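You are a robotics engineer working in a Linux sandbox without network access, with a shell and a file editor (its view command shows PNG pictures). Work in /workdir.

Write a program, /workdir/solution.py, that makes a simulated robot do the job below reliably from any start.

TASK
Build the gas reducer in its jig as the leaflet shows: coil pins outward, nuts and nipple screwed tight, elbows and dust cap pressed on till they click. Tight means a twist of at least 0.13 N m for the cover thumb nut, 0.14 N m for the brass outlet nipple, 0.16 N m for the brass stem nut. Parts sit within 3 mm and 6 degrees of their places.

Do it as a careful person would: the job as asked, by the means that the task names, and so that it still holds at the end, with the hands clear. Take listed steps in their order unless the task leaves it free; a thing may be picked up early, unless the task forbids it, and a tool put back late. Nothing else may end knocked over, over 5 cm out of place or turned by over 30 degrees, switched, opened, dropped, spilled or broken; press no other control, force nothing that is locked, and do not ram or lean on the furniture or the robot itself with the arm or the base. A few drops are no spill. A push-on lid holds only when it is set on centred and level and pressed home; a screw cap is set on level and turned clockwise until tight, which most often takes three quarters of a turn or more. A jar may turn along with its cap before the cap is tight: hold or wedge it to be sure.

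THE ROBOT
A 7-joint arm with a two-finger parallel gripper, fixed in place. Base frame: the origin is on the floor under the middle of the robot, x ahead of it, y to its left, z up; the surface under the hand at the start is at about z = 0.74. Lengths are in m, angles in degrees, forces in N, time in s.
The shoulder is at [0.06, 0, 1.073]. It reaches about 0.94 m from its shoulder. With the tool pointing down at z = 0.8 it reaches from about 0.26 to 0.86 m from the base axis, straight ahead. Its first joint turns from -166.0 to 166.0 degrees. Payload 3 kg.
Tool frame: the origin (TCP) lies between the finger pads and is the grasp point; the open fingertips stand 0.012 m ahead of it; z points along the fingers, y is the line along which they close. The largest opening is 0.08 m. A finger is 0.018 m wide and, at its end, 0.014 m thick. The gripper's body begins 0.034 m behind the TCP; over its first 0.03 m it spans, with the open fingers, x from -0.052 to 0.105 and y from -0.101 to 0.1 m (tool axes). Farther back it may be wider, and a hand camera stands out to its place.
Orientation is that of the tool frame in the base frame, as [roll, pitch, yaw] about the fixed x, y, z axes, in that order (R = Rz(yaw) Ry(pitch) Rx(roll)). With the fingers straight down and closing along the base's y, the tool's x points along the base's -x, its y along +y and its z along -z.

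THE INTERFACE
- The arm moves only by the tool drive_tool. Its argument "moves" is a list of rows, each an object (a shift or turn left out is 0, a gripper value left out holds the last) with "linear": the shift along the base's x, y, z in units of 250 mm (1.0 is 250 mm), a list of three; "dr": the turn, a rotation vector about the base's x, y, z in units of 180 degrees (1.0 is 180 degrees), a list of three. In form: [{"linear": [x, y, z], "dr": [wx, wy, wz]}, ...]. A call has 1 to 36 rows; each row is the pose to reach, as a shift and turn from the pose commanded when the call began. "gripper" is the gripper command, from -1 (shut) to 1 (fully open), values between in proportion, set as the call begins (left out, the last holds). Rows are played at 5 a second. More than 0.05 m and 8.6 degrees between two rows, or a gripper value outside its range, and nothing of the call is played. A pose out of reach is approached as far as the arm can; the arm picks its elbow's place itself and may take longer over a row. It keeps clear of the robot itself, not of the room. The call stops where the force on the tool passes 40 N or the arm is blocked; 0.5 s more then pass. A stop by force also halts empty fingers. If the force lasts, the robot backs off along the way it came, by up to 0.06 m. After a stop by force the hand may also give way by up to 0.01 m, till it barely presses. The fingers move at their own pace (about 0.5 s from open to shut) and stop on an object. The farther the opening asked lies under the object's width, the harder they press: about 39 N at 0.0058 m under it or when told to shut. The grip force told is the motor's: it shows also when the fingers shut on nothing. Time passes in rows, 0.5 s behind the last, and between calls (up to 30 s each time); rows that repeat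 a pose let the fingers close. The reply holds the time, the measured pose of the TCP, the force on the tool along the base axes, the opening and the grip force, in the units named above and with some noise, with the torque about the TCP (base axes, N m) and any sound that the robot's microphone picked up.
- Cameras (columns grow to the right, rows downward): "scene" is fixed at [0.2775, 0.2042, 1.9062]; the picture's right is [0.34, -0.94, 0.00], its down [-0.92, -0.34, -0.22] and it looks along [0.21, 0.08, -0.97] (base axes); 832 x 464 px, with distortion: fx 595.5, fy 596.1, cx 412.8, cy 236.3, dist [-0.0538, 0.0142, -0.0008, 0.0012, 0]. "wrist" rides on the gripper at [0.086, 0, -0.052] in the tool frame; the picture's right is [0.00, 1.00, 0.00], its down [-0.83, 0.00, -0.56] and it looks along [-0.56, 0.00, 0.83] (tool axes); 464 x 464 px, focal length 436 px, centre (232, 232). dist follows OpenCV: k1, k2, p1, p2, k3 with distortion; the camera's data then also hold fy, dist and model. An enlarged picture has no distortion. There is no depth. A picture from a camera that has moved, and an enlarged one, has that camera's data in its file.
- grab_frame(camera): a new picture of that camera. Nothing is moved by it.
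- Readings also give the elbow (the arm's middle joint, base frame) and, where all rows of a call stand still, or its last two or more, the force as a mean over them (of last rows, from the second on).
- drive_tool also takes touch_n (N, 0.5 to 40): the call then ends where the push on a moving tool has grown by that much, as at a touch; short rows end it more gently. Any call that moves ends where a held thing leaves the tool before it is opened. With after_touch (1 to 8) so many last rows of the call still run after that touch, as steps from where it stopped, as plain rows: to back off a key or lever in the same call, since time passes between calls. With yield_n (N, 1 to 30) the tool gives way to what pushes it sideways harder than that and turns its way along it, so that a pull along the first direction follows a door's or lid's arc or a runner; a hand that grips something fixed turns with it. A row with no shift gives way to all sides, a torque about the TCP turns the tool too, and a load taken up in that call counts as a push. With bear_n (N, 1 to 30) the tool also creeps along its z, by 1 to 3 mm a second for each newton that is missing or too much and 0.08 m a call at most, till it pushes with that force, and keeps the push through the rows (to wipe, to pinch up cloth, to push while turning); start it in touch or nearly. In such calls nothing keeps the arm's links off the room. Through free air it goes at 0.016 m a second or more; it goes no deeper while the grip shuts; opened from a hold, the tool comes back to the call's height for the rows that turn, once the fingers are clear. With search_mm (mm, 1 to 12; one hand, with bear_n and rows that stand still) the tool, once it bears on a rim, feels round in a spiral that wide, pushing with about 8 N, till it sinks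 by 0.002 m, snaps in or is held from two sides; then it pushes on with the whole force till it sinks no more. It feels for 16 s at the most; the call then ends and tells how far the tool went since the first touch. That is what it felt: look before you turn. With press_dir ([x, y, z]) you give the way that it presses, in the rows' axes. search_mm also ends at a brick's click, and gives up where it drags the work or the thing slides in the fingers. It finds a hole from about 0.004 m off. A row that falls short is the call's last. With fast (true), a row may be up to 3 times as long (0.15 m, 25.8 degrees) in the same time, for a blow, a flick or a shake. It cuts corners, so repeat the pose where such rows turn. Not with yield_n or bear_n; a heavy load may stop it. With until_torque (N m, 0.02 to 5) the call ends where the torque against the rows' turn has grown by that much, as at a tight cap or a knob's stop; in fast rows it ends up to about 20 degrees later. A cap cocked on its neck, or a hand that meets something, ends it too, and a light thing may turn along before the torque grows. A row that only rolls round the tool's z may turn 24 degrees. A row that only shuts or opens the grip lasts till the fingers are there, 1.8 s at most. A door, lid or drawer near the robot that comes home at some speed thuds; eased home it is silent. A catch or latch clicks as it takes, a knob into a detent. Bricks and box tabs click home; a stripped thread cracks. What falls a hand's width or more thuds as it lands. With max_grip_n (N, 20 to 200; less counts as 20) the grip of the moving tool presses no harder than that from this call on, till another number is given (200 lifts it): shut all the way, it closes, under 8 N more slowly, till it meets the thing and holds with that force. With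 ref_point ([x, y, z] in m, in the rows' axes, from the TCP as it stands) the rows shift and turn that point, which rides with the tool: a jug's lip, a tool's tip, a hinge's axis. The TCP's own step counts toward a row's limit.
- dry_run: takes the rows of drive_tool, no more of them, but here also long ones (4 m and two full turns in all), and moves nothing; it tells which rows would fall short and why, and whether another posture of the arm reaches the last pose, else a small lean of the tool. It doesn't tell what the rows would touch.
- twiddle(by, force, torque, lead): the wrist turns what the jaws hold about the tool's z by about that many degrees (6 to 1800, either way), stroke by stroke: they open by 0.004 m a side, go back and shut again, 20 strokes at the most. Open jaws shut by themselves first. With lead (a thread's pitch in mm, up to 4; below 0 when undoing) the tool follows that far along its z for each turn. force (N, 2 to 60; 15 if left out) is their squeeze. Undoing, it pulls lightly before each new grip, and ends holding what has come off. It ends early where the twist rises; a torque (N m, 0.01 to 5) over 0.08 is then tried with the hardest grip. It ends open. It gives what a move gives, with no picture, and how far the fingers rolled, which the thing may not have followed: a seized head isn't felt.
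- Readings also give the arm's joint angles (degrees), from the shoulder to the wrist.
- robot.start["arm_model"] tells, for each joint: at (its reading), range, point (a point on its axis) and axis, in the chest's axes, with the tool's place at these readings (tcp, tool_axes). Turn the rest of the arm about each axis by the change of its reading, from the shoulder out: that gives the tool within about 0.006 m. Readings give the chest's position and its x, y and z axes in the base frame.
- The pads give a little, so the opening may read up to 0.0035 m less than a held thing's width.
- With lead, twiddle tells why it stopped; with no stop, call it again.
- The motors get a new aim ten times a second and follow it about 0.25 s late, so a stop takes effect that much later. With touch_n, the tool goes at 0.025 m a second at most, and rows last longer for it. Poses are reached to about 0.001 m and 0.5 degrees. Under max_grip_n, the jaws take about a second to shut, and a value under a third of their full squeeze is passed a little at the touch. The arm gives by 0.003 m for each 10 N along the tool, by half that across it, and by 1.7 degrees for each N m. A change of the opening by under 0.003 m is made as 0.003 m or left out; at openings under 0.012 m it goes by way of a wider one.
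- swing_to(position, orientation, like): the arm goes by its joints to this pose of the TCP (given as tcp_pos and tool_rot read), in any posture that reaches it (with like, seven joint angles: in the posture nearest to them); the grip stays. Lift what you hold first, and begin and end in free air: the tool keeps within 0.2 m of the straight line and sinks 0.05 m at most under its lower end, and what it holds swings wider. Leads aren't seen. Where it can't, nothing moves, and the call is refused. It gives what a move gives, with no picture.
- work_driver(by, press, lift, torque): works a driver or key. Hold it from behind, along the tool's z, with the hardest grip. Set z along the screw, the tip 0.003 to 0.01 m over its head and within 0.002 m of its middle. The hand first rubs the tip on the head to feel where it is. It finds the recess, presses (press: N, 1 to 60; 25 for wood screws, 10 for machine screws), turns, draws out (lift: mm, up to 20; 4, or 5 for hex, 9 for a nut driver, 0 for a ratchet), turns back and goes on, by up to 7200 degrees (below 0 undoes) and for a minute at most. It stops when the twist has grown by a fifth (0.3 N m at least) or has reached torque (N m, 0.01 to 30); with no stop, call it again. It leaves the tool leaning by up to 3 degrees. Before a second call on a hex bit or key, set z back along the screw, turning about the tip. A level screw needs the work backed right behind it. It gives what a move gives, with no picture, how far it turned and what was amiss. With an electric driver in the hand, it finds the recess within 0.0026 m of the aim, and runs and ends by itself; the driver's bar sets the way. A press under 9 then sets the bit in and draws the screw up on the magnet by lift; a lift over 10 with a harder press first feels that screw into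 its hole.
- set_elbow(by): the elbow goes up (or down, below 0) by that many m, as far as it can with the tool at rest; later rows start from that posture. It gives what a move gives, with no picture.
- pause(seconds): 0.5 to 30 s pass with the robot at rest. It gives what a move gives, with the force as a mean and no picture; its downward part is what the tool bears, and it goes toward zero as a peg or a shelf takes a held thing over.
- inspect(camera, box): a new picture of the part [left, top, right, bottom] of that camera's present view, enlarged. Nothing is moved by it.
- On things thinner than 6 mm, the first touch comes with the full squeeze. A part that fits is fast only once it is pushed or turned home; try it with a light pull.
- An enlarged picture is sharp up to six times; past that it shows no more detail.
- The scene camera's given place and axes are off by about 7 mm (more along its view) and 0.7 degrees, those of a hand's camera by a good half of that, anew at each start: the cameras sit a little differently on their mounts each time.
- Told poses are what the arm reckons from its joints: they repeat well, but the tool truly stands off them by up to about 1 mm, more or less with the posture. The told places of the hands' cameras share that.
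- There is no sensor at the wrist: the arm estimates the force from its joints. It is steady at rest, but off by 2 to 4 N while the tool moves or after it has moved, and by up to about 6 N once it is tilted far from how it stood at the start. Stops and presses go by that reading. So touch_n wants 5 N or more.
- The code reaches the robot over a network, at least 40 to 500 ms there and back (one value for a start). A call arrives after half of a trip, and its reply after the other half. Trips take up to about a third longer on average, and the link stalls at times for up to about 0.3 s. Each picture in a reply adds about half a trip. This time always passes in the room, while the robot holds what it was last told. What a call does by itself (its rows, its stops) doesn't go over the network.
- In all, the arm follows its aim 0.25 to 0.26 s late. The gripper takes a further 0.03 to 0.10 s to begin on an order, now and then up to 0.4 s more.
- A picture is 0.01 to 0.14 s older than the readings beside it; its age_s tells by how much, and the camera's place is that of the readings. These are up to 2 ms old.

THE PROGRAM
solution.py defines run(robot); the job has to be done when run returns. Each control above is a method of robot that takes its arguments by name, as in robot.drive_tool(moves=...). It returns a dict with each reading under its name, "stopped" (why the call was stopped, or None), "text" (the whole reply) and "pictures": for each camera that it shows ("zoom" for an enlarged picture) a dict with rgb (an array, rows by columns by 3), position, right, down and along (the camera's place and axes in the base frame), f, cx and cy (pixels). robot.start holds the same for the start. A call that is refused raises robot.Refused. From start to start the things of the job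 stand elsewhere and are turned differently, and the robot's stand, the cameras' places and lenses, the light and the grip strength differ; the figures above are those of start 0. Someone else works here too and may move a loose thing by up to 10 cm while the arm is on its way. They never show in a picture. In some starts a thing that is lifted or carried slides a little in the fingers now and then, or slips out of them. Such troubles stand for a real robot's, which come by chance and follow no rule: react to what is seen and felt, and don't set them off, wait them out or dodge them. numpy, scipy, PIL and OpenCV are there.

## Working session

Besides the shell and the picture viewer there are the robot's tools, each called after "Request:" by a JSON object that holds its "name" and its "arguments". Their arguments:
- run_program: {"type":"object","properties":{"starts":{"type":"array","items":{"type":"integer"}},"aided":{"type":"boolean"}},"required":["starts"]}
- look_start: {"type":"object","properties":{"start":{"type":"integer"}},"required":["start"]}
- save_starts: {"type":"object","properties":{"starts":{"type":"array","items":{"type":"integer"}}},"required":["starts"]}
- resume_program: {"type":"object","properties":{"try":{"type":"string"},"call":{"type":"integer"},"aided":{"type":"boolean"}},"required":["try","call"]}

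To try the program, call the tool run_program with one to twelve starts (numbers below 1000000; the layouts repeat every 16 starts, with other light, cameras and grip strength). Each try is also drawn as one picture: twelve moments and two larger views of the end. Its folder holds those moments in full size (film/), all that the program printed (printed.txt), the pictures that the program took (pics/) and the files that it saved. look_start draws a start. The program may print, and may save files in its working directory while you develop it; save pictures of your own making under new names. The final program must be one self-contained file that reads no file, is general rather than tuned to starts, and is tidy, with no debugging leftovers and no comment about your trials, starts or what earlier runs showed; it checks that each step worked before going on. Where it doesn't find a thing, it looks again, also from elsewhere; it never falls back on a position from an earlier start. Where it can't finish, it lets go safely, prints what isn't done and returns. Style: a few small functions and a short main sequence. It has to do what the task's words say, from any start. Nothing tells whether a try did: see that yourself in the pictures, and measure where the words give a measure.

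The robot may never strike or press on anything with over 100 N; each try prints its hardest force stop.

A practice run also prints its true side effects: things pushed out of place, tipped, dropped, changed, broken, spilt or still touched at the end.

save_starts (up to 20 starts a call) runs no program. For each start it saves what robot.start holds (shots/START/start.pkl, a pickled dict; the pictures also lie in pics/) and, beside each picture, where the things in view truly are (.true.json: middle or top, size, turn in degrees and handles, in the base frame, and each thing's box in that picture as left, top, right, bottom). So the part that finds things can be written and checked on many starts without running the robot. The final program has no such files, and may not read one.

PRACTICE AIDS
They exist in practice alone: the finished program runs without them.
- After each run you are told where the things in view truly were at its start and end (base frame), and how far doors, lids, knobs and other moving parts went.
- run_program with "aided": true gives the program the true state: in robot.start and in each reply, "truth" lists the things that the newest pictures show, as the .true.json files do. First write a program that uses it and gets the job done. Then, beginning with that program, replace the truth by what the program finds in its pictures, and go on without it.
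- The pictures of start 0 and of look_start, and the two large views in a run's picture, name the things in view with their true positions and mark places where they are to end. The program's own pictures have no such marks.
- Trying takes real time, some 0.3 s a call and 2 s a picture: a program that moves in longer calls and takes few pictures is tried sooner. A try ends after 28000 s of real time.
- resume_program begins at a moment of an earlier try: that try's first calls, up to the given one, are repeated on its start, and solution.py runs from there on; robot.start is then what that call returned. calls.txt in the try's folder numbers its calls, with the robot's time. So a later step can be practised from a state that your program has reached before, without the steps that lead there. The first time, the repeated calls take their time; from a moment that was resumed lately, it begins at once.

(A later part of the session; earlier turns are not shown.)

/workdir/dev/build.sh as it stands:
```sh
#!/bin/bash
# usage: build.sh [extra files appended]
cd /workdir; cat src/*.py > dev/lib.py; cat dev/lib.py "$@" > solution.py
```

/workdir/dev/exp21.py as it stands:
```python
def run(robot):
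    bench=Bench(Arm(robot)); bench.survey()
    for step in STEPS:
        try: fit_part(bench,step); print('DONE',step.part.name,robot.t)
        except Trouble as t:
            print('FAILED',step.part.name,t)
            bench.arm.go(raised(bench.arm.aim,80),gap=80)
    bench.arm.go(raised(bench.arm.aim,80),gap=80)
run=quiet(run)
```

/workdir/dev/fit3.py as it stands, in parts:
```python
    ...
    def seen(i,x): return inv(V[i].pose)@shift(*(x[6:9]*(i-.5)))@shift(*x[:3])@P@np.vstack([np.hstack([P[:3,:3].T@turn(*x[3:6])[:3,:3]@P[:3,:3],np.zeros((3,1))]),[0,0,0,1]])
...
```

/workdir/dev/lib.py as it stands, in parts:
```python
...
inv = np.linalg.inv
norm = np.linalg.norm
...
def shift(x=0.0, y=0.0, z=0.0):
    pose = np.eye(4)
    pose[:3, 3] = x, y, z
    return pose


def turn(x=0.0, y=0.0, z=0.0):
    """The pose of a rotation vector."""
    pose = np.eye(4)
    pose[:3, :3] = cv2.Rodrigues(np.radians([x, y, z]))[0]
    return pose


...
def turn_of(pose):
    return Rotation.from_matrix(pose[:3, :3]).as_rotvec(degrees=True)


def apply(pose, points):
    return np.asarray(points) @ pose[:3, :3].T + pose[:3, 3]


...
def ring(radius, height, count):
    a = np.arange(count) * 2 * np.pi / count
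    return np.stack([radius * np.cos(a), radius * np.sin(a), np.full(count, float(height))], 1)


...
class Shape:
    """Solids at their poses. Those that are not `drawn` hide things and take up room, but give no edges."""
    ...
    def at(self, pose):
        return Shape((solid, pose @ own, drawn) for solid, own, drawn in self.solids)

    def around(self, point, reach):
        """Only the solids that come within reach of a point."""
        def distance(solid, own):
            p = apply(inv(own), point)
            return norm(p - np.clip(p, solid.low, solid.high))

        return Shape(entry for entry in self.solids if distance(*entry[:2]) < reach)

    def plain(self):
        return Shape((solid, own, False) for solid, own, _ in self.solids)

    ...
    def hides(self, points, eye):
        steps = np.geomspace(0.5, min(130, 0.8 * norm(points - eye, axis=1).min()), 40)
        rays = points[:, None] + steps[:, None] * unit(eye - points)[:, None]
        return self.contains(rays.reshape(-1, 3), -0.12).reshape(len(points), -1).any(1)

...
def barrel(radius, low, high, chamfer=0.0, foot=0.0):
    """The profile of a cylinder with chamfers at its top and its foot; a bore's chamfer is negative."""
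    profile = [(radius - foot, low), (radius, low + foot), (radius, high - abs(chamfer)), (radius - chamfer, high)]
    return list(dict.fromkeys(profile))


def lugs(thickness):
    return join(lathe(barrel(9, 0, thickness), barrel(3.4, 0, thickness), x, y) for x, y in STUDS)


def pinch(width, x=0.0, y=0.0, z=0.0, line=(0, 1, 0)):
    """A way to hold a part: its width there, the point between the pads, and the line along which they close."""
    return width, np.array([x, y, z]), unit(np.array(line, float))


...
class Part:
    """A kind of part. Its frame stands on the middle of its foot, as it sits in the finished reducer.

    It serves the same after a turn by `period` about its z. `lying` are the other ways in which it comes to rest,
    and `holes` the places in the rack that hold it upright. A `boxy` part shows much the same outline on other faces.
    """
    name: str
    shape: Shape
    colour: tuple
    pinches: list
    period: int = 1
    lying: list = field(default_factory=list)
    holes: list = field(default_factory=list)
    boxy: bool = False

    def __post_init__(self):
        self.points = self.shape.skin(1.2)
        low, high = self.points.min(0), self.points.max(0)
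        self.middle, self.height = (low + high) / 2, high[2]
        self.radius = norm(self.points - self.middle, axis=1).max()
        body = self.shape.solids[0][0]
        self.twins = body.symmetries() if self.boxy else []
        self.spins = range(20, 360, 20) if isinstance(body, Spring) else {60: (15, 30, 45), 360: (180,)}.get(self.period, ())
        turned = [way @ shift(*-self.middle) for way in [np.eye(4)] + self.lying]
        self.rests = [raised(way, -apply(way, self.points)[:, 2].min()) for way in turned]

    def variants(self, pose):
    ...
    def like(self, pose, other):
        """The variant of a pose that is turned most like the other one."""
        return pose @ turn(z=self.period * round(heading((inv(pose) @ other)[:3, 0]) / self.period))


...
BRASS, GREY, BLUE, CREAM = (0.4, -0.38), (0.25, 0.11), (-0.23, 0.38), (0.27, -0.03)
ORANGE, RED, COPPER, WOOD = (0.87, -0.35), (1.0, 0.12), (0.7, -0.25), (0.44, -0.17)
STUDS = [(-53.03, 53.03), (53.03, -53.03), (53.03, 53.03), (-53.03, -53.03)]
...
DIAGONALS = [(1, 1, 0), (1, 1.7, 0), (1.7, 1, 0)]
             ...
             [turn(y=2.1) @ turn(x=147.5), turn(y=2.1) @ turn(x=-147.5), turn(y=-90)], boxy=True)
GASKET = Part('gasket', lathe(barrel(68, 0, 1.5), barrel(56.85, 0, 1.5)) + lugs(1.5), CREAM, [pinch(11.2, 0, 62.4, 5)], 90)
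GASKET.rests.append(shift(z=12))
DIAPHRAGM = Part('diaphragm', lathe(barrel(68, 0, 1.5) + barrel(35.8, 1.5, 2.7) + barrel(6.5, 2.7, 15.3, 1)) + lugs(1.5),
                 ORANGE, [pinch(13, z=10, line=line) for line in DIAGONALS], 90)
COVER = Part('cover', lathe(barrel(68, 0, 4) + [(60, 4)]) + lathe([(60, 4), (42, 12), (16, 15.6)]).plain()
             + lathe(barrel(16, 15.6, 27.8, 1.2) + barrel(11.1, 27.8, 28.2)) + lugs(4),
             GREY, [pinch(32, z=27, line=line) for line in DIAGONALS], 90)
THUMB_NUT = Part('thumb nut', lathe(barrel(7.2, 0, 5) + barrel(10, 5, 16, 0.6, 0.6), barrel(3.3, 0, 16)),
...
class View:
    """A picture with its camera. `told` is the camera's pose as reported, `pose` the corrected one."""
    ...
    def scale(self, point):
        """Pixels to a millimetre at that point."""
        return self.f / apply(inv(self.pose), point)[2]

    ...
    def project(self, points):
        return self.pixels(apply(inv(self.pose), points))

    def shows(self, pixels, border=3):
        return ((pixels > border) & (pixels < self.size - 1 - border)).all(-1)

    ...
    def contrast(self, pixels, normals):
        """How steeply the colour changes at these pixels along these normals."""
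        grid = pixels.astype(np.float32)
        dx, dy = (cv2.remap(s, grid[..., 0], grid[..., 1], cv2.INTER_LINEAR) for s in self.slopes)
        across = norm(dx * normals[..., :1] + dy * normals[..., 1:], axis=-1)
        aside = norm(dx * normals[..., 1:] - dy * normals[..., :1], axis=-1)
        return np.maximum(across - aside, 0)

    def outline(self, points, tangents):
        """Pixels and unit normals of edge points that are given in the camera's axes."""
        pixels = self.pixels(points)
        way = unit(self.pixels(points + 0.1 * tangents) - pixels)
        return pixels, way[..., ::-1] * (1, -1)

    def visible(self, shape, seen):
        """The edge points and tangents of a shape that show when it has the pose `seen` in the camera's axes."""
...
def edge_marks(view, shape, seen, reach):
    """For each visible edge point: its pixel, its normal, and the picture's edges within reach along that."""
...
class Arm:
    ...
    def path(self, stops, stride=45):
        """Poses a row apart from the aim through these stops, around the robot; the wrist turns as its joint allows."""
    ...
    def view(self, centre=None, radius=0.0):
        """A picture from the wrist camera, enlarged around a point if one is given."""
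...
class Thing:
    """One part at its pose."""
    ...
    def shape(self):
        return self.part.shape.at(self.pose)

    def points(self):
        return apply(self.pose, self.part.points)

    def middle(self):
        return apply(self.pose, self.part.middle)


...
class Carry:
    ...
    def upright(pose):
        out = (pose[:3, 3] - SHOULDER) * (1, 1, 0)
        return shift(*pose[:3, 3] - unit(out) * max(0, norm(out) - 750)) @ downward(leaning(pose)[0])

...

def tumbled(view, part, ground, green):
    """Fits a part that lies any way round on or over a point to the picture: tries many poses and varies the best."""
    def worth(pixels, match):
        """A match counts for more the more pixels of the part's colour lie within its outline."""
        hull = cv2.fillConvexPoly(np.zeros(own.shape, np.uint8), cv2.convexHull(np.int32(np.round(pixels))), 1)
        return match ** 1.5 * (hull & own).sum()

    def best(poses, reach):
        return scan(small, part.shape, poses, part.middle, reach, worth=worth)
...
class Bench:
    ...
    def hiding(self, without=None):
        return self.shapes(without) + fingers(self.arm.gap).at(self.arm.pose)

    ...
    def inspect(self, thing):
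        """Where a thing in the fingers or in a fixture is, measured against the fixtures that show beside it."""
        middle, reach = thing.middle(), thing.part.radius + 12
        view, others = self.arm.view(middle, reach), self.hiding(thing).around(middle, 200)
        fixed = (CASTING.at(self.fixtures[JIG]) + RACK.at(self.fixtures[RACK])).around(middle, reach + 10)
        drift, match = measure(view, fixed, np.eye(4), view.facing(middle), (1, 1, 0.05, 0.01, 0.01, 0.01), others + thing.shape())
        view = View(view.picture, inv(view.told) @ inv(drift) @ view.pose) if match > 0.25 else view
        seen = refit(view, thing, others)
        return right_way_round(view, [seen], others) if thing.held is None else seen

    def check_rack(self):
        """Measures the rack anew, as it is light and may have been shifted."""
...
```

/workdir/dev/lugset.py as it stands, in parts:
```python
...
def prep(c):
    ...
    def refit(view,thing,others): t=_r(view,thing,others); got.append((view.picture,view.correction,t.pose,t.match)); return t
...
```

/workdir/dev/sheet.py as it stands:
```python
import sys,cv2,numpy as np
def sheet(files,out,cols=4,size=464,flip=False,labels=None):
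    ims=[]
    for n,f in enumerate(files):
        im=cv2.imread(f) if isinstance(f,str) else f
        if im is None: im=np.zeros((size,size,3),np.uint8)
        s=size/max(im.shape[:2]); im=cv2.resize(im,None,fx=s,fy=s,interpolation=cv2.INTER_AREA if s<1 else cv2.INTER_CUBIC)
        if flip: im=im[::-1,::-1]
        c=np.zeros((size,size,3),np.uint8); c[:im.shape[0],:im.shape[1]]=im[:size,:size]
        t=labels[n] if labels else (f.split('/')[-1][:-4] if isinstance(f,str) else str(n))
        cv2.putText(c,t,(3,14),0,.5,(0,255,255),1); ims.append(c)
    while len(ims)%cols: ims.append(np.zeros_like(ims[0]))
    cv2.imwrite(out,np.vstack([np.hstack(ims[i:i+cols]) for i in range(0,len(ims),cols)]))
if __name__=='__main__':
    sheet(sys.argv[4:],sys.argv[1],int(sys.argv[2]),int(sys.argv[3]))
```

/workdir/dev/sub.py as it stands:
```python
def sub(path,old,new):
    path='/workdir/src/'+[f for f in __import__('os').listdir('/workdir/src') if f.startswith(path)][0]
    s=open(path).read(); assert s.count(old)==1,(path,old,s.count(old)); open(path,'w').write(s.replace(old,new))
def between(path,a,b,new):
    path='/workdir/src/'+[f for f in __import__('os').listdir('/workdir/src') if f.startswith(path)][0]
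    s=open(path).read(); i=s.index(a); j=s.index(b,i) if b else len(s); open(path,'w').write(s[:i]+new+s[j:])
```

View /tmp/s.png

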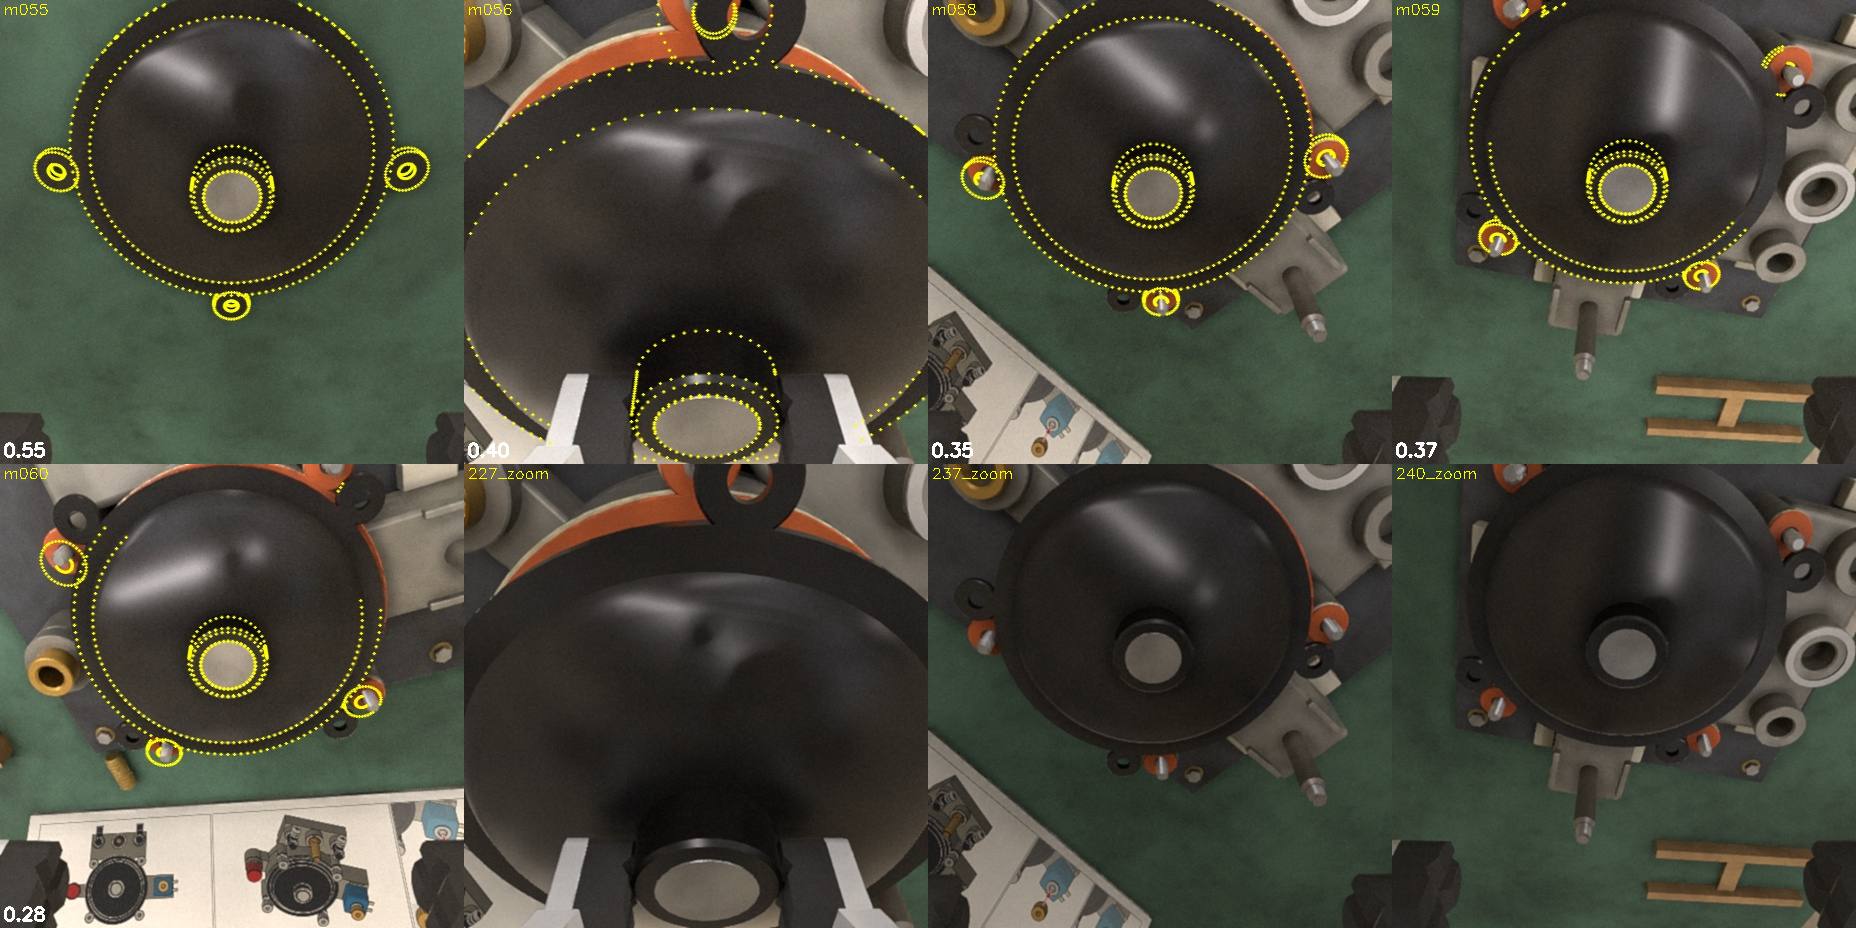

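```bash
cd /workdir && cat > dev/lugtest.py <<'E'
import sys,time; sys.path.insert(0,'/workdir/dev')
from tools import *
from lugset import prep
R=pickle.load(open('/tmp/lugset.pkl','rb'))
TH={'gasket':1.5,'diaphragm':1.5,'cover':4}
def curves(view,thing,others,spins):
    part=thing.part; h=TH[part.name]; L=lugs(h); eye=view.pose[:3,3]
    log=np.log(cv2.GaussianBlur(view.rgb.astype(np.float32),(0,0),1)+6)
    sh=np.dstack([view.tint,0.3*log[...,1]])
    def colours(points):
        px=view.project(points); k=view.shows(px)
        if k.any(): k[k]=~others.hides(points[k],eye)
        return sh[tuple(np.round(px[k]).astype(int).T[::-1])]
    rim=np.median(colours(apply(thing.pose,ring(63,h+.2,90))),axis=0)
    tops=np.vstack([ring(6.2,h+.2,16)+(x,y,0) for x,y in STUDS]); tops=tops[norm(tops[:,:2],axis=1)>70]
    out=[]
    for a in spins:
        pose=thing.pose@turn(z=a); seen=inv(view.pose)@pose
        c=colours(apply(pose,tops)); al=np.exp(-(norm(c-rim,axis=1)/.2)**2).sum()/(len(c)+3)
        p,t=view.visible(L+part.shape.plain()+others.plain().at(inv(pose)),seen)
        if len(p)>8:
            px,n=view.outline(apply(seen,p),t@seen[:3,:3].T)
            con=np.max([view.contrast((px+d*n)[None],n[None])[0] for d in np.array([-.5,-.25,0,.25,.5])*view.scale(thing.middle())],0); e=(con**2/(con**2+6)).sum()/(len(p)+10)
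        else: e=0
        out.append((al,e))
    return np.array(out)
def one_(i):
    c,e,(corr,p,m)=R[i]; b,th,v=prep(c); v=View(v.picture,corr); others=b.hiding(th).around(th.middle(),200); t0=time.time()
    spins=np.arange(-44,45,1.)
    return i,curves(v,Thing(th.part,p),others,spins),time.time()-t0
if __name__=='__main__':
    from multiprocessing import Pool
    I=[i for i,r in enumerate(R) if 'start80' in r[0][0] or i%3==0]
    with Pool(2) as p: out=p.map(one_,I,1)
    pickle.dump(out,open('/tmp/lugcurves.pkl','wb')); spins=np.arange(-44,45,1.)
    for i,C,t in out:
        s=C[:,0]*C[:,1]; k=s.argmax(); far=abs(spins-spins[k])>2.5; k2=np.flatnonzero(far)[s[far].argmax()]
        print(i,R[i][0][0][-7:],R[i][0][1],R[i][0][3],'best',spins[k],C[k],'zero',C[44],'second',spins[k2],C[k2],'ratio %.2f t %.1f'%(s[k2]/s[k],t))
E
time python3 dev/lugtest.py
```

```text
0 start16 gasket hand best 0.0 [0.8  0.82] zero [0.8  0.82] second -9.0 [0.47 0.19] ratio 0.13 t 1.5
3 start16 diaphragm check best 0.0 [0.79 0.73] zero [0.79 0.73] second -5.0 [0.19 0.31] ratio 0.10 t 4.5
6 start17 gasket hand best 0.0 [0.79 0.76] zero [0.79 0.76] second 5.0 [0.34 0.27] ratio 0.15 t 1.3
9 start17 diaphragm check best 0.0 [0.8  0.63] zero [0.8  0.63] second -5.0 [0.19 0.25] ratio 0.09 t 5.3
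12 start19 gasket hand best 0.0 [0.78 0.79] zero [0.78 0.79] second -9.0 [0.47 0.18] ratio 0.14 t 1.8
15 start19 diaphragm check best 0.0 [0.83 0.7 ] zero [0.83 0.7 ] second -5.0 [0.2  0.27] ratio 0.09 t 5.3
18 start21 gasket hand best 0.0 [0.78 0.82] zero [0.78 0.82] second 9.0 [0.53 0.22] ratio 0.18 t 1.6
21 start21 diaphragm check best 0.0 [0.79 0.7 ] zero [0.79 0.7 ] second 5.0 [0.18 0.28] ratio 0.09 t 5.2
24 start22 gasket hand best 0.0 [0.8  0.79] zero [0.8  0.79] second 5.0 [0.43 0.22] ratio 0.15 t 1.6
27 start22 diaphragm check best 0.0 [0.83 0.7 ] zero [0.83 0.7 ] second -4.0 [0.2  0.26] ratio 0.09 t 5.2
30 start24 gasket hand best 0.0 [0.79 0.79] zero [0.79 0.79] second 5.0 [0.45 0.22] ratio 0.16 t 1.6
33 start24 diaphragm check best 0.0 [0.81 0.7 ] zero [0.81 0.7 ] second 5.0 [0.19 0.29] ratio 0.10 t 4.7
36 start25 gasket hand best 0.0 [0.79 0.73] zero [0.79 0.73] second 5.0 [0.39 0.16] ratio 0.11 t 1.5
39 start25 diaphragm check best 0.0 [0.74 0.6 ] zero [0.74 0.6 ] second 4.0 [0.19 0.22] ratio 0.10 t 4.7
42 start26 gasket hand best 0.0 [0.8  0.81] zero [0.8  0.81] second 5.0 [0.45 0.22] ratio 0.15 t 1.3
45 start26 diaphragm check best -1.0 [0.81 0.68] zero [0.75 0.72] second 2.0 [0.47 0.23] ratio 0.19 t 4.2
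48 start27 gasket hand best 0.0 [0.79 0.8 ] zero [0.79 0.8 ] second 5.0 [0.38 0.28] ratio 0.17 t 1.4
51 start27 diaphragm check best 0.0 [0.74 0.66] zero [0.74 0.66] second -4.0 [0.19 0.27] ratio 0.11 t 5.4
54 start28 gasket hand best 0.0 [0.8  0.77] zero [0.8  0.77] second 5.0 [0.5 0.2] ratio 0.16 t 1.7
57 start28 diaphragm check best 0.0 [0.75 0.68] zero [0.75 0.68] second -5.0 [0.18 0.27] ratio 0.09 t 5.8
60 start30 gasket hand best 0.0 [0.8  0.82] zero [0.8  0.82] second 5.0 [0.34 0.34] ratio 0.18 t 1.6
63 start30 diaphragm check best 0.0 [0.81 0.73] zero [0.81 0.73] second -4.0 [0.21 0.28] ratio 0.10 t 5.4
66 start31 gasket hand best 0.0 [0.79 0.74] zero [0.79 0.74] second 5.0 [0.47 0.19] ratio 0.16 t 1.9
69 start31 diaphragm check best 0.0 [0.74 0.65] zero [0.74 0.65] second 4.0 [0.21 0.26] ratio 0.11 t 5.5
72 start80 gasket hand best 0.0 [0.8  0.72] zero [0.8  0.72] second 5.0 [0.46 0.19] ratio 0.15 t 1.6
73 start80 gasket check best 0.0 [0.82 0.72] zero [0.82 0.72] second -4.0 [0.32 0.27] ratio 0.14 t 3.5
74 start80 diaphragm hand best 0.0 [0.7  0.71] zero [0.7  0.71] second -9.0 [0.31 0.18] ratio 0.11 t 1.1
75 start80 diaphragm check best 0.0 [0.74 0.64] zero [0.74 0.64] second 4.0 [0.19 0.26] ratio 0.10 t 5.3
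76 start80 cover hand best -4.0 [0.63 0.64] zero [0.22 0.28] second 20.0 [0.34 0.19] ratio 0.16 t 2.4
77 start80 cover check best -15.0 [0.81 0.56] zero [0.03 0.39] second -6.0 [0.43 0.24] ratio 0.22 t 6.4
78 start80 cover check best -13.0 [0.83 0.33] zero [0.   0.51] second -17.0 [0.58 0.21] ratio 0.44 t 6.2
79 start80 cover check best -14.0 [0.87 0.36] zero [0.11 0.21] second -11.0 [0.58 0.18] ratio 0.33 t 6.5
81 start81 gasket check best 0.0 [0.82 0.77] zero [0.82 0.77] second 4.0 [0.27 0.36] ratio 0.16 t 3.7
84 start81 cover hand best 0.0 [0.66 0.72] zero [0.66 0.72] second 9.0 [0.4 0.2] ratio 0.18 t 2.7
87 start82 diaphragm hand best -44.0 [ nan 0.01] zero [0. 0.] second -41.0 [ nan 0.02] ratio nan t 0.3
90 start82 cover check best -44.0 [0. 0.] zero [0. 0.] second -41.0 [0. 0.] ratio nan t 0.2
93 start83 diaphragm hand best 0.0 [0.65 0.69] zero [0.65 0.69] second -9.0 [0.29 0.22] ratio 0.14 t 1.2
96 start83 cover check best 0.0 [0.82 0.64] zero [0.82 0.64] second -5.0 [0.43 0.2 ] ratio 0.17 t 6.8
99 start84 diaphragm hand best 0.0 [0.66 0.71] zero [0.66 0.71] second -9.0 [0.28 0.17] ratio 0.10 t 1.6
102 start84 cover check best 0.0 [0.83 0.69] zero [0.83 0.69] second 5.0 [0.45 0.21] ratio 0.16 t 7.0
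105 start85 diaphragm hand best 0.0 [0.63 0.59] zero [0.63 0.59] second -9.0 [0.28 0.18] ratio 0.14 t 1.5
108 start85 cover check best 0.0 [0.79 0.57] zero [0.79 0.57] second -5.0 [0.45 0.19] ratio 0.19 t 6.3
111 start86 diaphragm hand best 0.0 [0.68 0.71] zero [0.68 0.71] second 9.0 [0.24 0.16] ratio 0.08 t 1.6
114 start86 cover check best 0.0 [0.82 0.62] zero [0.82 0.62] second -3.0 [0.41 0.18] ratio 0.14 t 7.0
117 start87 diaphragm hand best 0.0 [0.65 0.69] zero [0.65 0.69] second -9.0 [0.29 0.24] ratio 0.15 t 1.3
120 start87 cover check best 0.0 [0.83 0.65] zero [0.83 0.65] second 5.0 [0.51 0.2 ] ratio 0.19 t 6.5
123 start88 diaphragm hand best 0.0 [0.76 0.81] zero [0.76 0.81] second -4.0 [0.22 0.26] ratio 0.09 t 1.5
126 start88 cover check best 0.0 [0.81 0.67] zero [0.81 0.67] second 5.0 [0.4  0.24] ratio 0.18 t 7.0
129 start89 diaphragm hand best 0.0 [0.7 0.8] zero [0.7 0.8] second 9.0 [0.33 0.24] ratio 0.14 t 1.3
132 start89 cover check best 0.0 [0.82 0.72] zero [0.82 0.72] second -5.0 [0.43 0.27] ratio 0.19 t 6.7
numpy/_core/fromnumeric.py:3860: RuntimeWarning: Mean of empty slice.
  return _methods._mean(a, axis=axis, dtype=dtype,
numpy/_core/_methods.py:136: RuntimeWarning: invalid value encountered in divide
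  ret = um.true_divide(
/workdir/dev/lugtest.py:38: RuntimeWarning: invalid value encountered in scalar divide
  print(i,R[i][0][0][-7:],R[i][0][1],R[i][0][3],'best',spins[k],C[k],'zero',C[44],'second',spins[k2],C[k2],'ratio %.2f t %.1f'%(s[k2]/s[k],t))

real	1m35.080s
user	3m1.945s
sys	0m1.175s
```

```bash
cd /workdir && cp -r src /tmp/src_025 && python3 - <<'E'
import sys; sys.path.insert(0,'dev')
from sub import *
sub('c','''    and `holes` the places in the rack that hold it upright. A `boxy` part shows much the same outline on other faces.
''','''    and `holes` the places in the rack that hold it upright. A `boxy` part shows much the same outline on other faces.
    One with a `flange` has lugs of that thickness, which go over the four studs.
''')
sub('c','''    boxy: bool = False

    def __post_init__(self):
''','''    boxy: bool = False
    flange: float = 0.0

    def __post_init__(self):
        self.shape += lugs(self.flange) if self.flange else Shape()
''')
sub('c','''barrel(56.85, 0, 1.5)) + lugs(1.5), CREAM, [pinch(11.2, 0, 62.4, 5)], 90)''','''barrel(56.85, 0, 1.5)), CREAM, [pinch(11.2, 0, 62.4, 5)], 90, flange=1.5)''')
sub('c','''barrel(6.5, 2.7, 15.3, 1)) + lugs(1.5),
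                 ORANGE, [pinch(13, z=10, line=line) for line in DIAGONALS], 90)''','''barrel(6.5, 2.7, 15.3, 1)),
                 ORANGE, [pinch(13, z=10, line=line) for line in DIAGONALS], 90, flange=1.5)''')
sub('c','''barrel(11.1, 27.8, 28.2)) + lugs(4),
             GREY, [pinch(32, z=27, line=line) for line in DIAGONALS], 90)''','''barrel(11.1, 27.8, 28.2)),
             GREY, [pinch(32, z=27, line=line) for line in DIAGONALS], 90, flange=4)''')
sub('g','''def tumbled(view, part, ground, green):''','''def by_lugs(view, thing, others):
    """Only its lugs tell how a round thing is turned: fits it anew where they have edges and the colour of its rim."""
    def colours(points):
        points = points[view.shows(view.project(points))]
        points = points[~others.hides(points, view.pose[:3, 3])] if len(points) else points
        return shades[tuple(np.round(view.project(points)).astype(int).T[::-1])]

    def score(spin):
        pose = thing.pose @ turn(z=spin)
        marks = edge_marks(view, lugs(part.flange) + part.shape.plain() + others.plain().at(inv(pose)), inv(view.pose) @ pose, 0.8)
        alike = np.exp(-(norm(colours(apply(pose, tops)) - np.median(rim, axis=0), axis=1) / 0.2) ** 2)
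        return alike.sum() / (len(alike) + 3) * marks[4].max(1).sum() / (len(marks[4]) + 10) if marks else 0

    part = thing.part
    shades = np.dstack([view.tint, 0.3 * np.log(cv2.GaussianBlur(view.rgb[..., 1], (0, 0), 1) + 6.0)])
    rim = colours(apply(thing.pose, ring(63, part.flange + 0.2, 90)))
    tops = np.vstack([ring(6.2, part.flange + 0.2, 16) + (x, y, 0) for x, y in STUDS])
    tops = tops[norm(tops, axis=1) > 70]
    spin = max(np.arange(-45, 45, 1.0), key=lambda spin: score(spin) * (1.3 if spin == 0 else 1)) if len(rim) else 0
    return refit(view, Thing(part, thing.pose @ turn(z=spin)), others) if abs(spin) > 1 else thing


def tumbled(view, part, ground, green):''')
sub('g','''        seen = refit(view, thing, others)
        return right_way_round''','''        seen = refit(view, thing, others)
        if thing.part.flange:
            return by_lugs(view, seen, others)
        return right_way_round''')
E
bash dev/build.sh dev/hooks.py dev/exp21.py
cat > dev/lugtest2.py <<'E'
import sys,time; sys.path.insert(0,'/workdir/dev')
from tools import *
from lugset import prep
R=pickle.load(open('/tmp/lugset.pkl','rb'))
def one_(job):
    i,spin,dx=job
    c,e,(corr,p,m)=R[i]; b,th,v=prep(c); v=View(v.picture,corr); others=b.hiding(th).around(th.middle(),200); t0=time.time()
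    start=refit(v,Thing(th.part,shift(*dx)@p@turn(z=spin)),others) if spin else Thing(th.part,p,m)
    got=by_lugs(v,start,others); D=inv(p)@th.part.like(got.pose,p); D0=inv(p)@start.pose
    return f'{i} {c[0][-7:]} {c[1]} {c[3]} spin {spin:.0f} {np.array(dx)} first {turn_of(D0)[2]:.1f} -> {turn_of(D)} {D[:3,3]} m {m:.2f}->{got.match:.2f} t {time.time()-t0:.1f}'
if __name__=='__main__':
    from multiprocessing import Pool
    rng=np.random.default_rng(1)
    J=[(i,0,(0,0,0)) for i,r in enumerate(R) if 'start80' in r[0][0] or i%7==1]
    J+=[(i,float(rng.choice([-1,1])*rng.choice([3,4,5,7,10,16])),tuple(rng.normal(0,1.2,3).round(1))) for i,r in enumerate(R) if r[0][3]=='hand' and r[2][2]>.35 and i%2==0]
    with Pool(2) as p:
        for s in p.imap(one_,J): print(s)
E
time python3 dev/lugtest2.py
```

```text
1 start16 gasket check spin 0 [0 0 0] first -0.0 -> [ 0. -0. -0.] [0. 0. 0.] m 0.70->0.70 t 3.4
8 start17 diaphragm hand spin 0 [0 0 0] first 0.0 -> [-0.  0.  0.] [-0.  0.  0.] m 0.47->0.47 t 1.1
15 start19 diaphragm check spin 0 [0 0 0] first -0.0 -> [ 0. -0. -0.] [ 0.  0. -0.] m 0.79->0.79 t 5.9
22 start21 cover hand spin 0 [0 0 0] first 0.0 -> [-0.  0.  0.] [-0.  0.  0.] m 0.46->0.46 t 2.2
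29 start22 cover check spin 0 [0 0 0] first 0.0 -> [-0. -0.  0.] [-0.  0.  0.] m 0.55->0.55 t 6.6
36 start25 gasket hand spin 0 [0 0 0] first -0.0 -> [ 0. -0. -0.] [-0.  0.  0.] m 0.51->0.51 t 1.8
43 start26 gasket check spin 0 [0 0 0] first 0.0 -> [0. 0. 0.] [-0. -0.  0.] m 0.81->0.81 t 3.2
50 start27 diaphragm hand spin 0 [0 0 0] first -0.0 -> [-0. -0. -0.] [0. 0. 0.] m 0.52->0.52 t 1.5
57 start28 diaphragm check spin 0 [0 0 0] first 0.0 -> [-0.  0.  0.] [0. 0. 0.] m 0.81->0.81 t 6.3
64 start30 cover hand spin 0 [0 0 0] first -0.0 -> [ 0.  0. -0.] [0. 0. 0.] m 0.49->0.49 t 2.9
71 start31 cover check spin 0 [0 0 0] first 0.0 -> [-0.  0.  0.] [0. 0. 0.] m 0.53->0.53 t 7.0
72 start80 gasket hand spin 0 [0 0 0] first -0.0 -> [-0. -0. -0.] [-0.  0. -0.] m 0.45->0.45 t 1.7
73 start80 gasket check spin 0 [0 0 0] first 0.0 -> [-0. -0.  0.] [-0.  0.  0.] m 0.65->0.65 t 3.6
74 start80 diaphragm hand spin 0 [0 0 0] first 0.0 -> [0. 0. 0.] [ 0.  0. -0.] m 0.50->0.50 t 1.1
75 start80 diaphragm check spin 0 [0 0 0] first 0.0 -> [0. 0. 0.] [-0.  0.  0.] m 0.76->0.76 t 5.5
76 start80 cover hand spin 0 [0 0 0] first -0.0 -> [-0.73 -1.58 -4.47] [ 0.23  0.   -0.97] m 0.32->0.44 t 4.1
77 start80 cover check spin 0 [0 0 0] first 0.0 -> [ -0.12  -0.09 -14.98] [ 0.07 -0.04  0.06] m 0.35->0.40 t 9.7
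78 start80 cover check spin 0 [0 0 0] first 0.0 -> [ -0.02  -1.09 -13.2 ] [2.75 0.54 5.  ] m 0.37->0.43 t 9.6
79 start80 cover check spin 0 [0 0 0] first -0.0 -> [ -0.95   0.47 -13.75] [-0.81 -2.4   4.  ] m 0.28->0.41 t 9.5
85 start81 cover check spin 0 [0 0 0] first 0.0 -> [0. 0. 0.] [0. 0. 0.] m 0.50->0.50 t 6.3
92 start83 gasket check spin 0 [0 0 0] first -0.0 -> [ 0. -0. -0.] [ 0.  0. -0.] m 0.77->0.77 t 3.6
99 start84 diaphragm hand spin 0 [0 0 0] first 0.0 -> [ 0. -0.  0.] [-0.  0.  0.] m 0.54->0.54 t 1.4
106 start85 diaphragm check spin 0 [0 0 0] first -0.0 -> [-0. -0. -0.] [-0.  0.  0.] m 0.74->0.74 t 5.0
113 start86 cover hand spin 0 [0 0 0] first -0.0 -> [ 0. -0. -0.] [0. 0. 0.] m 0.31->0.31 t 3.7
120 start87 cover check spin 0 [0 0 0] first -0.0 -> [-0.  0. -0.] [0. 0. 0.] m 0.47->0.47 t 5.7
127 start89 gasket hand spin 0 [0 0 0] first -0.0 -> [-0.  0. -0.] [0. 0. 0.] m 0.46->0.46 t 1.3
0 start16 gasket hand spin -7 [ 1.   0.4 -1.6] first -5.6 -> [-0.24 -1.53 -0.3 ] [ 0.11  0.55 -1.88] m 0.47->0.50 t 2.8
2 start16 diaphragm hand spin -4 [ 0.5 -0.6  0.7] first -4.1 -> [0.17 0.03 0.05] [-0.12  0.06 -0.12] m 0.51->0.56 t 3.5
4 start16 cover hand spin 7 [0.4 0.  0.7] first 7.4 -> [ 0.13  0.05 -0.01] [ 0.09 -0.05  0.25] m 0.45->0.48 t 5.3
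6 start17 gasket hand spin 4 [-0.2 -0.6  0.7] first -0.2 -> [-2.06  1.2  -0.16] [-0.36  0.12  2.58] m 0.41->0.39 t 2.1
8 start17 diaphragm hand spin 3 [-0.4 -0.9 -0.3] first 1.8 -> [-0.41 -0.64  0.03] [ 0.26 -0.34  0.42] m 0.47->0.49 t 3.6
12 start19 gasket hand spin -10 [-0.3  1.6  1.2] first -9.8 -> [ 0.28 -0.11 -0.32] [ 0.05  0.68 -0.54] m 0.49->0.46 t 3.4
14 start19 diaphragm hand spin 16 [-2.3 -0.2 -0.5] first 13.7 -> [0.09 0.08 0.  ] [-0.05  0.06 -0.08] m 0.54->0.55 t 4.7
16 start19 cover hand spin 3 [ 0.3  2.5 -1.3] first 4.7 -> [ 0.04  0.02 -0.03] [ 0.04 -0.04  0.11] m 0.47->0.48 t 7.2
18 start21 gasket hand spin -10 [2.5 0.8 0.8] first -9.1 -> [ 0.65 -0.14 -0.09] [-0.12  0.07 -0.73] m 0.49->0.50 t 2.9
20 start21 diaphragm hand spin 7 [-2.   0.2  0.1] first 4.8 -> [-0.02 -0.01 -0.  ] [-0.    0.   -0.01] m 0.55->0.54 t 3.6
22 start21 cover hand spin 16 [-0.8 -0.1 -1.1] first 17.2 -> [0.01 0.01 0.  ] [ 0.   -0.    0.01] m 0.46->0.47 t 4.9
24 start22 gasket hand spin 7 [ 0.1  0.  -0.6] first 5.1 -> [-0.07 -0.63 -0.02] [ 0.03 -0.01 -0.58] m 0.41->0.42 t 3.2
26 start22 diaphragm hand spin 10 [ 1.1  0.4 -1. ] first 9.3 -> [ 0.12 -0.    0.04] [-0.06 -0.01 -0.02] m 0.56->0.54 t 4.3
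28 start22 cover hand spin 10 [-0.6  1.1 -1.3] first 10.5 -> [-0. -0. -0.] [ 0.01 -0.01  0.01] m 0.45->0.44 t 7.8
30 start24 gasket hand spin 16 [-0.  -1.5 -0.4] first 17.0 -> [-0.4  -0.72  0.01] [-0.07  0.17 -1.16] m 0.43->0.49 t 2.9
32 start24 diaphragm hand spin 3 [ 0.3 -1.2 -1.3] first 4.3 -> [-0.08 -0.1  -0.  ] [ 0.05 -0.06  0.08] m 0.54->0.51 t 3.9
34 start24 cover hand spin 4 [-0.6  0.3  0.9] first 4.1 -> [ 0.08  0.03 -0.02] [ 0.09 -0.08  0.24] m 0.42->0.48 t 5.9
36 start25 gasket hand spin 16 [ 0.3  1.5 -0.4] first 16.9 -> [-0.1  -0.16  0.01] [ 0.   -0.03 -0.18] m 0.51->0.50 t 2.9
38 start25 diaphragm hand spin 5 [0.9 0.3 1.1] first 4.5 -> [0.19 0.09 0.08] [-0.14  0.12 -0.17] m 0.43->0.51 t 3.2
40 start25 cover hand spin -16 [-1.8 -0.1 -0.5] first -15.6 -> [-0.01  0.02 -0.02] [0.02 0.01 0.02] m 0.35->0.35 t 4.8
42 start26 gasket hand spin -4 [ 0.2 -2.  -1.4] first -4.0 -> [ 4.28 -1.63 -4.04] [3.9  3.54 2.61] m 0.48->0.35 t 1.9
44 start26 diaphragm hand spin -3 [ 0.8 -0.8 -0. ] first -2.0 -> [-0.29 -0.17 -0.03] [ 0.12 -0.08  0.12] m 0.57->0.53 t 3.4
46 start26 cover hand spin 4 [0.6 1.1 0.3] first 4.7 -> [ 0.11 -0.02 -0.04] [0.04 0.09 0.01] m 0.44->0.43 t 6.3
48 start27 gasket hand spin 3 [-0.3  1.3 -2.7] first -0.7 -> [-0.4   2.2  -0.71] [-0.85  0.65  1.92] m 0.41->0.44 t 2.0
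50 start27 diaphragm hand spin -7 [ 0.  -1.7  0.4] first -6.9 -> [-0.05 -0.   -0.01] [-0.01  0.01 -0.03] m 0.52->0.53 t 4.3
52 start27 cover hand spin -5 [ 1.  -0.2  0.8] first -4.8 -> [ 0.71  0.16 -0.09] [0.15 0.06 0.54] m 0.45->0.42 t 5.2
54 start28 gasket hand spin -5 [ 0.5 -1.1 -1.8] first -4.6 -> [-0.22  0.13  0.05] [-0.05 -0.06 -0.05] m 0.47->0.49 t 3.2
56 start28 diaphragm hand spin -4 [-0.1 -0.8  0.2] first -4.3 -> [-0.05 -0.03 -0.01] [ 0.03 -0.02  0.02] m 0.57->0.56 t 4.7
58 start28 cover hand spin 10 [1. 0. 0.] first 9.4 -> [-0.  0.  0.] [-0.01  0.   -0.01] m 0.48->0.48 t 6.2
60 start30 gasket hand spin -5 [ 0.6 -1.2  0.8] first -3.9 -> [-1.92 -0.08  0.03] [0.17 0.01 1.93] m 0.41->0.41 t 3.1
62 start30 diaphragm hand spin -16 [-1.8 -3.   0.7] first -15.5 -> [ 0.06 -0.09  0.04] [-0.04 -0.04  0.  ] m 0.59->0.57 t 4.4
64 start30 cover hand spin 5 [-1.2 -1.5  0.7] first 4.4 -> [-0.  0.  0.] [ 0.   -0.    0.01] m 0.49->0.49 t 5.8
66 start31 gasket hand spin -4 [-0.6 -0.4  0.6] first -4.3 -> [-0.11  0.41  0.09] [ 0.07 -0.44  0.76] m 0.49->0.49 t 3.4
68 start31 diaphragm hand spin 10 [ 0.3 -0.2 -1. ] first 9.3 -> [ 0.1   0.17 -0.01] [-0.11  0.16 -0.19] m 0.55->0.53 t 5.4
70 start31 cover hand spin -16 [-1.1  0.  -1.3] first -16.5 -> [-0.01  0.03  0.  ] [ 0.04 -0.03  0.08] m 0.48->0.47 t 7.5
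72 start80 gasket hand spin -5 [ 1.7 -0.1 -0.1] first -5.0 -> [-0.06 -0.26  0.08] [-0.09 -0.04 -0.33] m 0.45->0.43 t 2.8
74 start80 diaphragm hand spin -10 [-0.5 -0.3  0.5] first -9.3 -> [0.07 0.07 0.02] [-0.04  0.04 -0.05] m 0.50->0.48 t 4.1
80 start81 gasket hand spin 3 [-1.4  1.  -0.7] first -0.7 -> [ 0.42  2.16 -0.68] [-1.2   0.44  0.59] m 0.45->0.43 t 2.5
82 start81 diaphragm hand spin 16 [-1.1 -0.5  2. ] first 16.4 -> [-0.11 -0.12 -0.  ] [ 0.06 -0.06  0.08] m 0.53->0.52 t 4.1
84 start81 cover hand spin -16 [ 0.2 -2.6 -0. ] first -16.8 -> [0.04 0.04 0.03] [ 0.05 -0.05  0.16] m 0.43->0.47 t 5.3
real	2m30.117s
user	4m52.951s
sys	0m2.108s
```

```bash
cd /workdir; grep -n "DONE\|FAILED\|DROP\|Trying\|== plan\|== rough\|== slide" runs/025_start82/log.txt | cut -c1-210 | head -90
```

```text
25:== plan narrow spring True t 201.0 # 83 at [437. 112. 748.] tilt 0 tool [141.   0.   0.] -> [446. 402. 763.] [135.   0.   0.] w 13.5 e 0.0 cpu 0.3
34:DONE narrow spring 234.6
35:== plan valve seat True t 234.6 # 99 at [360. 152. 747.] tilt 0 tool [138.   0.   0.] -> [402. 446. 764.] [135.   0.   0.] w 16 e 1.5 cpu 0.9
44:DONE valve seat 265.7
45:== plan lever True t 265.7 # 115 at [545.  30. 745.] tilt 0 tool [122.  -0.   0.] -> [425. 423. 781.] [135.   0.   0.] w 11.2 e 1.6 cpu 0.2
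52:DROP lever at [554.  42. 848.] in jig [ 361. -179.  107.]
53:Trying again, since injected slip.
57:== plan lever False t 302.6 # 133 at [576.  68. 745.] tilt 147 NO WAY
58:== rough [148.   3.  -0.] w 14 e 3.5 cpu 6
68:== plan lever False t 336.2 # 147 at [711. -67. 745.] tilt 147 tool [60. 36.  0.] -> [712. -72. 779.] [ 73. -52.  -0.] w 13.3 e 12.3 cpu 8.3
80:== plan lever False t 369.6 # 160 at [710. -66. 779.] tilt 90 tool [105.  44.  -0.] -> [699. 180. 759.] [114. -46.  -0.] w 11.2 e 11.9 cpu 0.6
87:== plan lever False t 376.6 # 163 at [714. -65. 779.] tilt 90 NO WAY
88:== rough [-23.   2.  -0.] w 11 e 0.6 cpu 8
99:== plan lever False t 419.5 # 180 at [ 33. 615. 779.] tilt 90 tool [28. 50. -0.] -> [699. 180. 759.] [ 99. -40.  -0.] w 11.2 e 11.8 cpu 0.6
105:== plan lever False t 431.0 # 183 at [ 29. 614. 779.] tilt 90 NO WAY
106:== rough [112.  -0.   0.] w 9 e 0.5 cpu 7
116:== plan lever False t 470.7 # 198 at [714. -67. 779.] tilt 90 NO WAY
117:== rough [81.  1.  1.] w 10 e 0.6 cpu 7
123:== plan lever False t 486.0 # 201 at [710. -66. 779.] tilt 90 NO WAY
124:== rough [95. -1. -0.] w 9 e 0.5 cpu 6
134:== plan lever False t 518.9 # 216 at [ 30. 613. 779.] tilt 90 tool [-152.   44.    0.] -> [636. 158. 759.] [129. -46.  -0.] w 11.2 e 13.1 cpu 0.5
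140:== plan lever False t 530.1 # 219 at [ 30. 613. 779.] tilt 90 NO WAY
141:== rough [118.   2.   0.] w 8 e 0.5 cpu 6
152:== plan lever False t 563.5 # 234 at [ 29. 614. 779.] tilt 90 NO WAY
153:== rough [63. -0. -0.] w 12 e 0.5 cpu 6
163:== plan lever False t 602.1 # 248 at [710. -67. 779.] tilt 90 NO WAY
164:== rough [-9.  2.  0.] w 9 e 0.5 cpu 6
174:== plan lever False t 626.8 # 261 at [ 692. -109.  745.] tilt 147 tool [97. 44. -0.] -> [708. -72. 779.] [107. -48.   0.] w 13.3 e 15.4 cpu 4.3
185:FAILED lever the lever cannot be fitted
186:== plan gasket True t 657.7 # 275 at [198. 539. 752.] tilt 0 tool [125.   0.   0.] -> [425. 423. 801.] [135.   0.   0.] w 11.2 e 0.1 cpu 0.2
191:Trying again, since the part slipped out of the fingers.
195:== plan gasket True t 689.6 # 291 at [222. 553. 752.] tilt 0 tool [129.   0.   0.] -> [425. 423. 801.] [135.   0.   0.] w 11.2 e 0.1 cpu 0.2
199:Trying again, since the fingers missed the gasket.
203:== plan gasket True t 717.4 # 305 at [222. 553. 752.] tilt 0 tool [129.  -0.  -0.] -> [425. 423. 801.] [135.   0.   0.] w 11.2 e 0.0 cpu 0.2
207:Trying again, since the fingers missed the gasket.
211:== rough [136.   1.  -1.] w 13 e 7.4 cpu 4
215:Trying again, since the fingers missed the gasket.
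219:== plan gasket True t 778.0 # 333 at [222. 553. 752.] tilt 0 tool [129.   0.  -0.] -> [425. 423. 801.] [135.   0.   0.] w 11.2 e 0.1 cpu 0.2
223:Trying again, since the fingers missed the gasket.
227:== plan gasket True t 806.0 # 347 at [223. 553. 752.] tilt 0 tool [129.  -0.  -0.] -> [425. 423. 801.] [135.   0.   0.] w 11.2 e 0.1 cpu 0.2
231:Trying again, since the fingers missed the gasket.
235:== plan gasket True t 834.9 # 361 at [222. 553. 752.] tilt 0 tool [129.   0.  -0.] -> [425. 423. 801.] [135.   0.   0.] w 11.2 e 0.1 cpu 0.2
239:Trying again, since the fingers missed the gasket.
243:== plan gasket True t 864.3 # 375 at [222. 553. 752.] tilt 0 tool [129.   0.  -0.] -> [425. 423. 801.] [135.   0.   0.] w 11.2 e 0.1 cpu 0.2
247:Trying again, since the fingers missed the gasket.
252:== plan gasket True t 894.2 # 390 at [222. 553. 752.] tilt 0 tool [39.  0.  0.] -> [425. 423. 801.] [45.  0. -0.] w 11.2 e 0.1 cpu 0.2
257:Trying again, since the part slipped out of the fingers.
284:== plan gasket True t 1143.2 # 441 at [432. 403. 804.] tilt 7 tool [53. -0. -1.] -> [425. 423. 801.] [45. -7. -0.] w 11.2 e 0.9 cpu 0.2
293:DONE gasket 1173.2
294:== plan diaphragm True t 1173.2 # 457 at [315. 672. 746.] tilt 0 tool [90. -0. -0.] -> [425. 423. 796.] [90.  0. -0.] w 13 e 0.9 cpu 0.3
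304:DONE diaphragm 1207.5
305:== plan wide spring True t 1207.5 # 474 at [645.  36. 749.] tilt 0 tool [101.  -0.  -0.] -> [425. 423. 799.] [105.   0.  -0.] w 18.8 e 0.0 cpu 0.3
307:Trying again, since the wide spring is not where it was.
311:== plan wide spring True t 1233.6 # 485 at [635.  86. 749.] tilt 0 tool [34. -0. -0.] -> [425. 423. 799.] [30.  0. -0.] w 18.8 e 0.0 cpu 0.3
320:DONE wide spring 1268.4
321:== plan cover True t 1268.4 # 501 at [129. 744. 753.] tilt 0 tool [78. -0. -0.] -> [425. 423. 798.] [90.  0. -0.] w 32 e 0.1 cpu 0.2
331:DONE cover 1304.5
332:== plan thumb nut True t 1304.5 # 518 at [425. 186. 747.] tilt 0 tool [135.   0.  -0.] -> [425. 498. 806.] [135.   0.   0.] w 20 e 0.0 cpu 0.3
348:DONE thumb nut 1493.3
349:== plan thumb nut True t 1493.3 # 540 at [623. -12. 747.] tilt 0 tool [21. -0. -0.] -> [425. 349. 806.] [15. -0. -0.] w 20 e 0.0 cpu 0.4
365:DONE thumb nut 1708.7
366:== plan thumb nut True t 1708.7 # 563 at [729. 132. 747.] tilt 0 tool [18. -0.  0.] -> [500. 421. 806.] [15. -0. -0.] w 20 e 0.0 cpu 0.4
381:DONE thumb nut 1892.0
382:== plan thumb nut True t 1892.0 # 584 at [601.  95. 747.] tilt 0 tool [108.  -0.  -0.] -> [351. 422. 806.] [104.   0.  -0.] w 20 e 0.0 cpu 0.4
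398:DONE thumb nut 2079.6
399:== plan strainer True t 2079.6 # 606 at [670.  73. 754.] tilt 0 tool [126.   0.  -0.] -> [491. 356. 774.] [120.   0.   0.] w 12 e 1.2 cpu 0.8
408:DONE strainer 2115.3
409:== plan copper washer True t 2115.3 # 622 at [532. 244. 769.] tilt 0 tool [84. -0.  0.] -> [356. 353. 787.] [90.  0. -0.] w 25 e 2.0 cpu 0.8
420:DONE copper washer 2157.6
421:== plan dust cap True t 2157.6 # 643 at [665. 362. 751.] tilt 0 tool [96.  0. -0.] -> [492. 356. 781.] [105.   0.  -0.] w 29 e 0.1 cpu 0.3
431:DONE dust cap 2194.3
433:== plan nipple False t 2200.7 # 661 at [824. 316. 748.] tilt 92 NO WAY
434:== rough [ 64. -20.  -0.] w 63 e 6.2 cpu 6
443:== plan nipple False t 2247.6 # 680 at [643.  13. 748.] tilt 92 tool [18. -0. -0.] -> [627. -13. 750.] [60. -0.  0.] w 15.8 e 0.6 cpu 2.4
452:== plan nipple False t 2277.6 # 695 at [642.  14. 748.] tilt 92 tool [60. 50.  0.] -> [574. 283. 747.] [129. -42.  -0.] w 15.8 e 10.9 cpu 0.5
461:== plan nipple True t 2310.5 # 710 at [574. 283. 778.] tilt 0 tool [69. -0.  0.] -> [356. 353. 778.] [86.  0. -0.] w 15.8 e 0.1 cpu 0.3
478:DONE nipple 2464.4
480:== plan elbow False t 2473.4 # 735 at [751. 244. 749.] tilt 90 tool [61.  0.  0.] -> [655.  -7. 750.] [-0. -0.  0.] w 42 e 4.3 cpu 1.1
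485:Trying again, since the part slipped out of the fingers.
489:== plan elbow False t 2514.6 # 751 at [650.  18. 749.] tilt 90 tool [83. 50. -9.] -> [674. 209. 747.] [114. -40.  -0.] w 47 e 14.2 cpu 0.4
498:== plan elbow True t 2550.9 # 767 at [663. 204. 768.] tilt 0 tool [114.   0.  -0.] -> [323. 385. 773.] [135.   0.   0.] w 47 e 2.6 cpu 0.3
508:DONE elbow 2592.7
510:== plan elbow False t 2603.4 # 787 at [810. 208. 749.] tilt 90 tool [36. -0. -0.] -> [ 37. 637. 750.] [90.  0. -0.] w 42 e 5.6 cpu 1.1
518:== plan elbow False t 2635.6 # 803 at [ 58. 650. 749.] tilt 90 tool [176. -36.   7.] -> [674. 209. 747.] [-66.  54.   0.] w 47 e 14.6 cpu 0.4
527:== plan elbow True t 2673.2 # 820 at [662. 204. 768.] tilt 0 tool [-66.  -0.   0.] -> [388. 320. 773.] [-45.  -0.  -0.] w 47 e 8.6 cpu 0.3
540:DONE elbow 2731.0
541:== plan coil True t 2731.0 # 842 at [274. 287. 758.] tilt 0 tool [-8. -0. -0.] -> [352. 495. 784.] [136.   0.   0.] w 36 e 2.0 cpu 0.2
551:DROP coil at [269. 289. 896.] in jig [ -17. -205.  157.]
553:Trying again, since injected slip.
570:FAILED coil no coil is to be found
```

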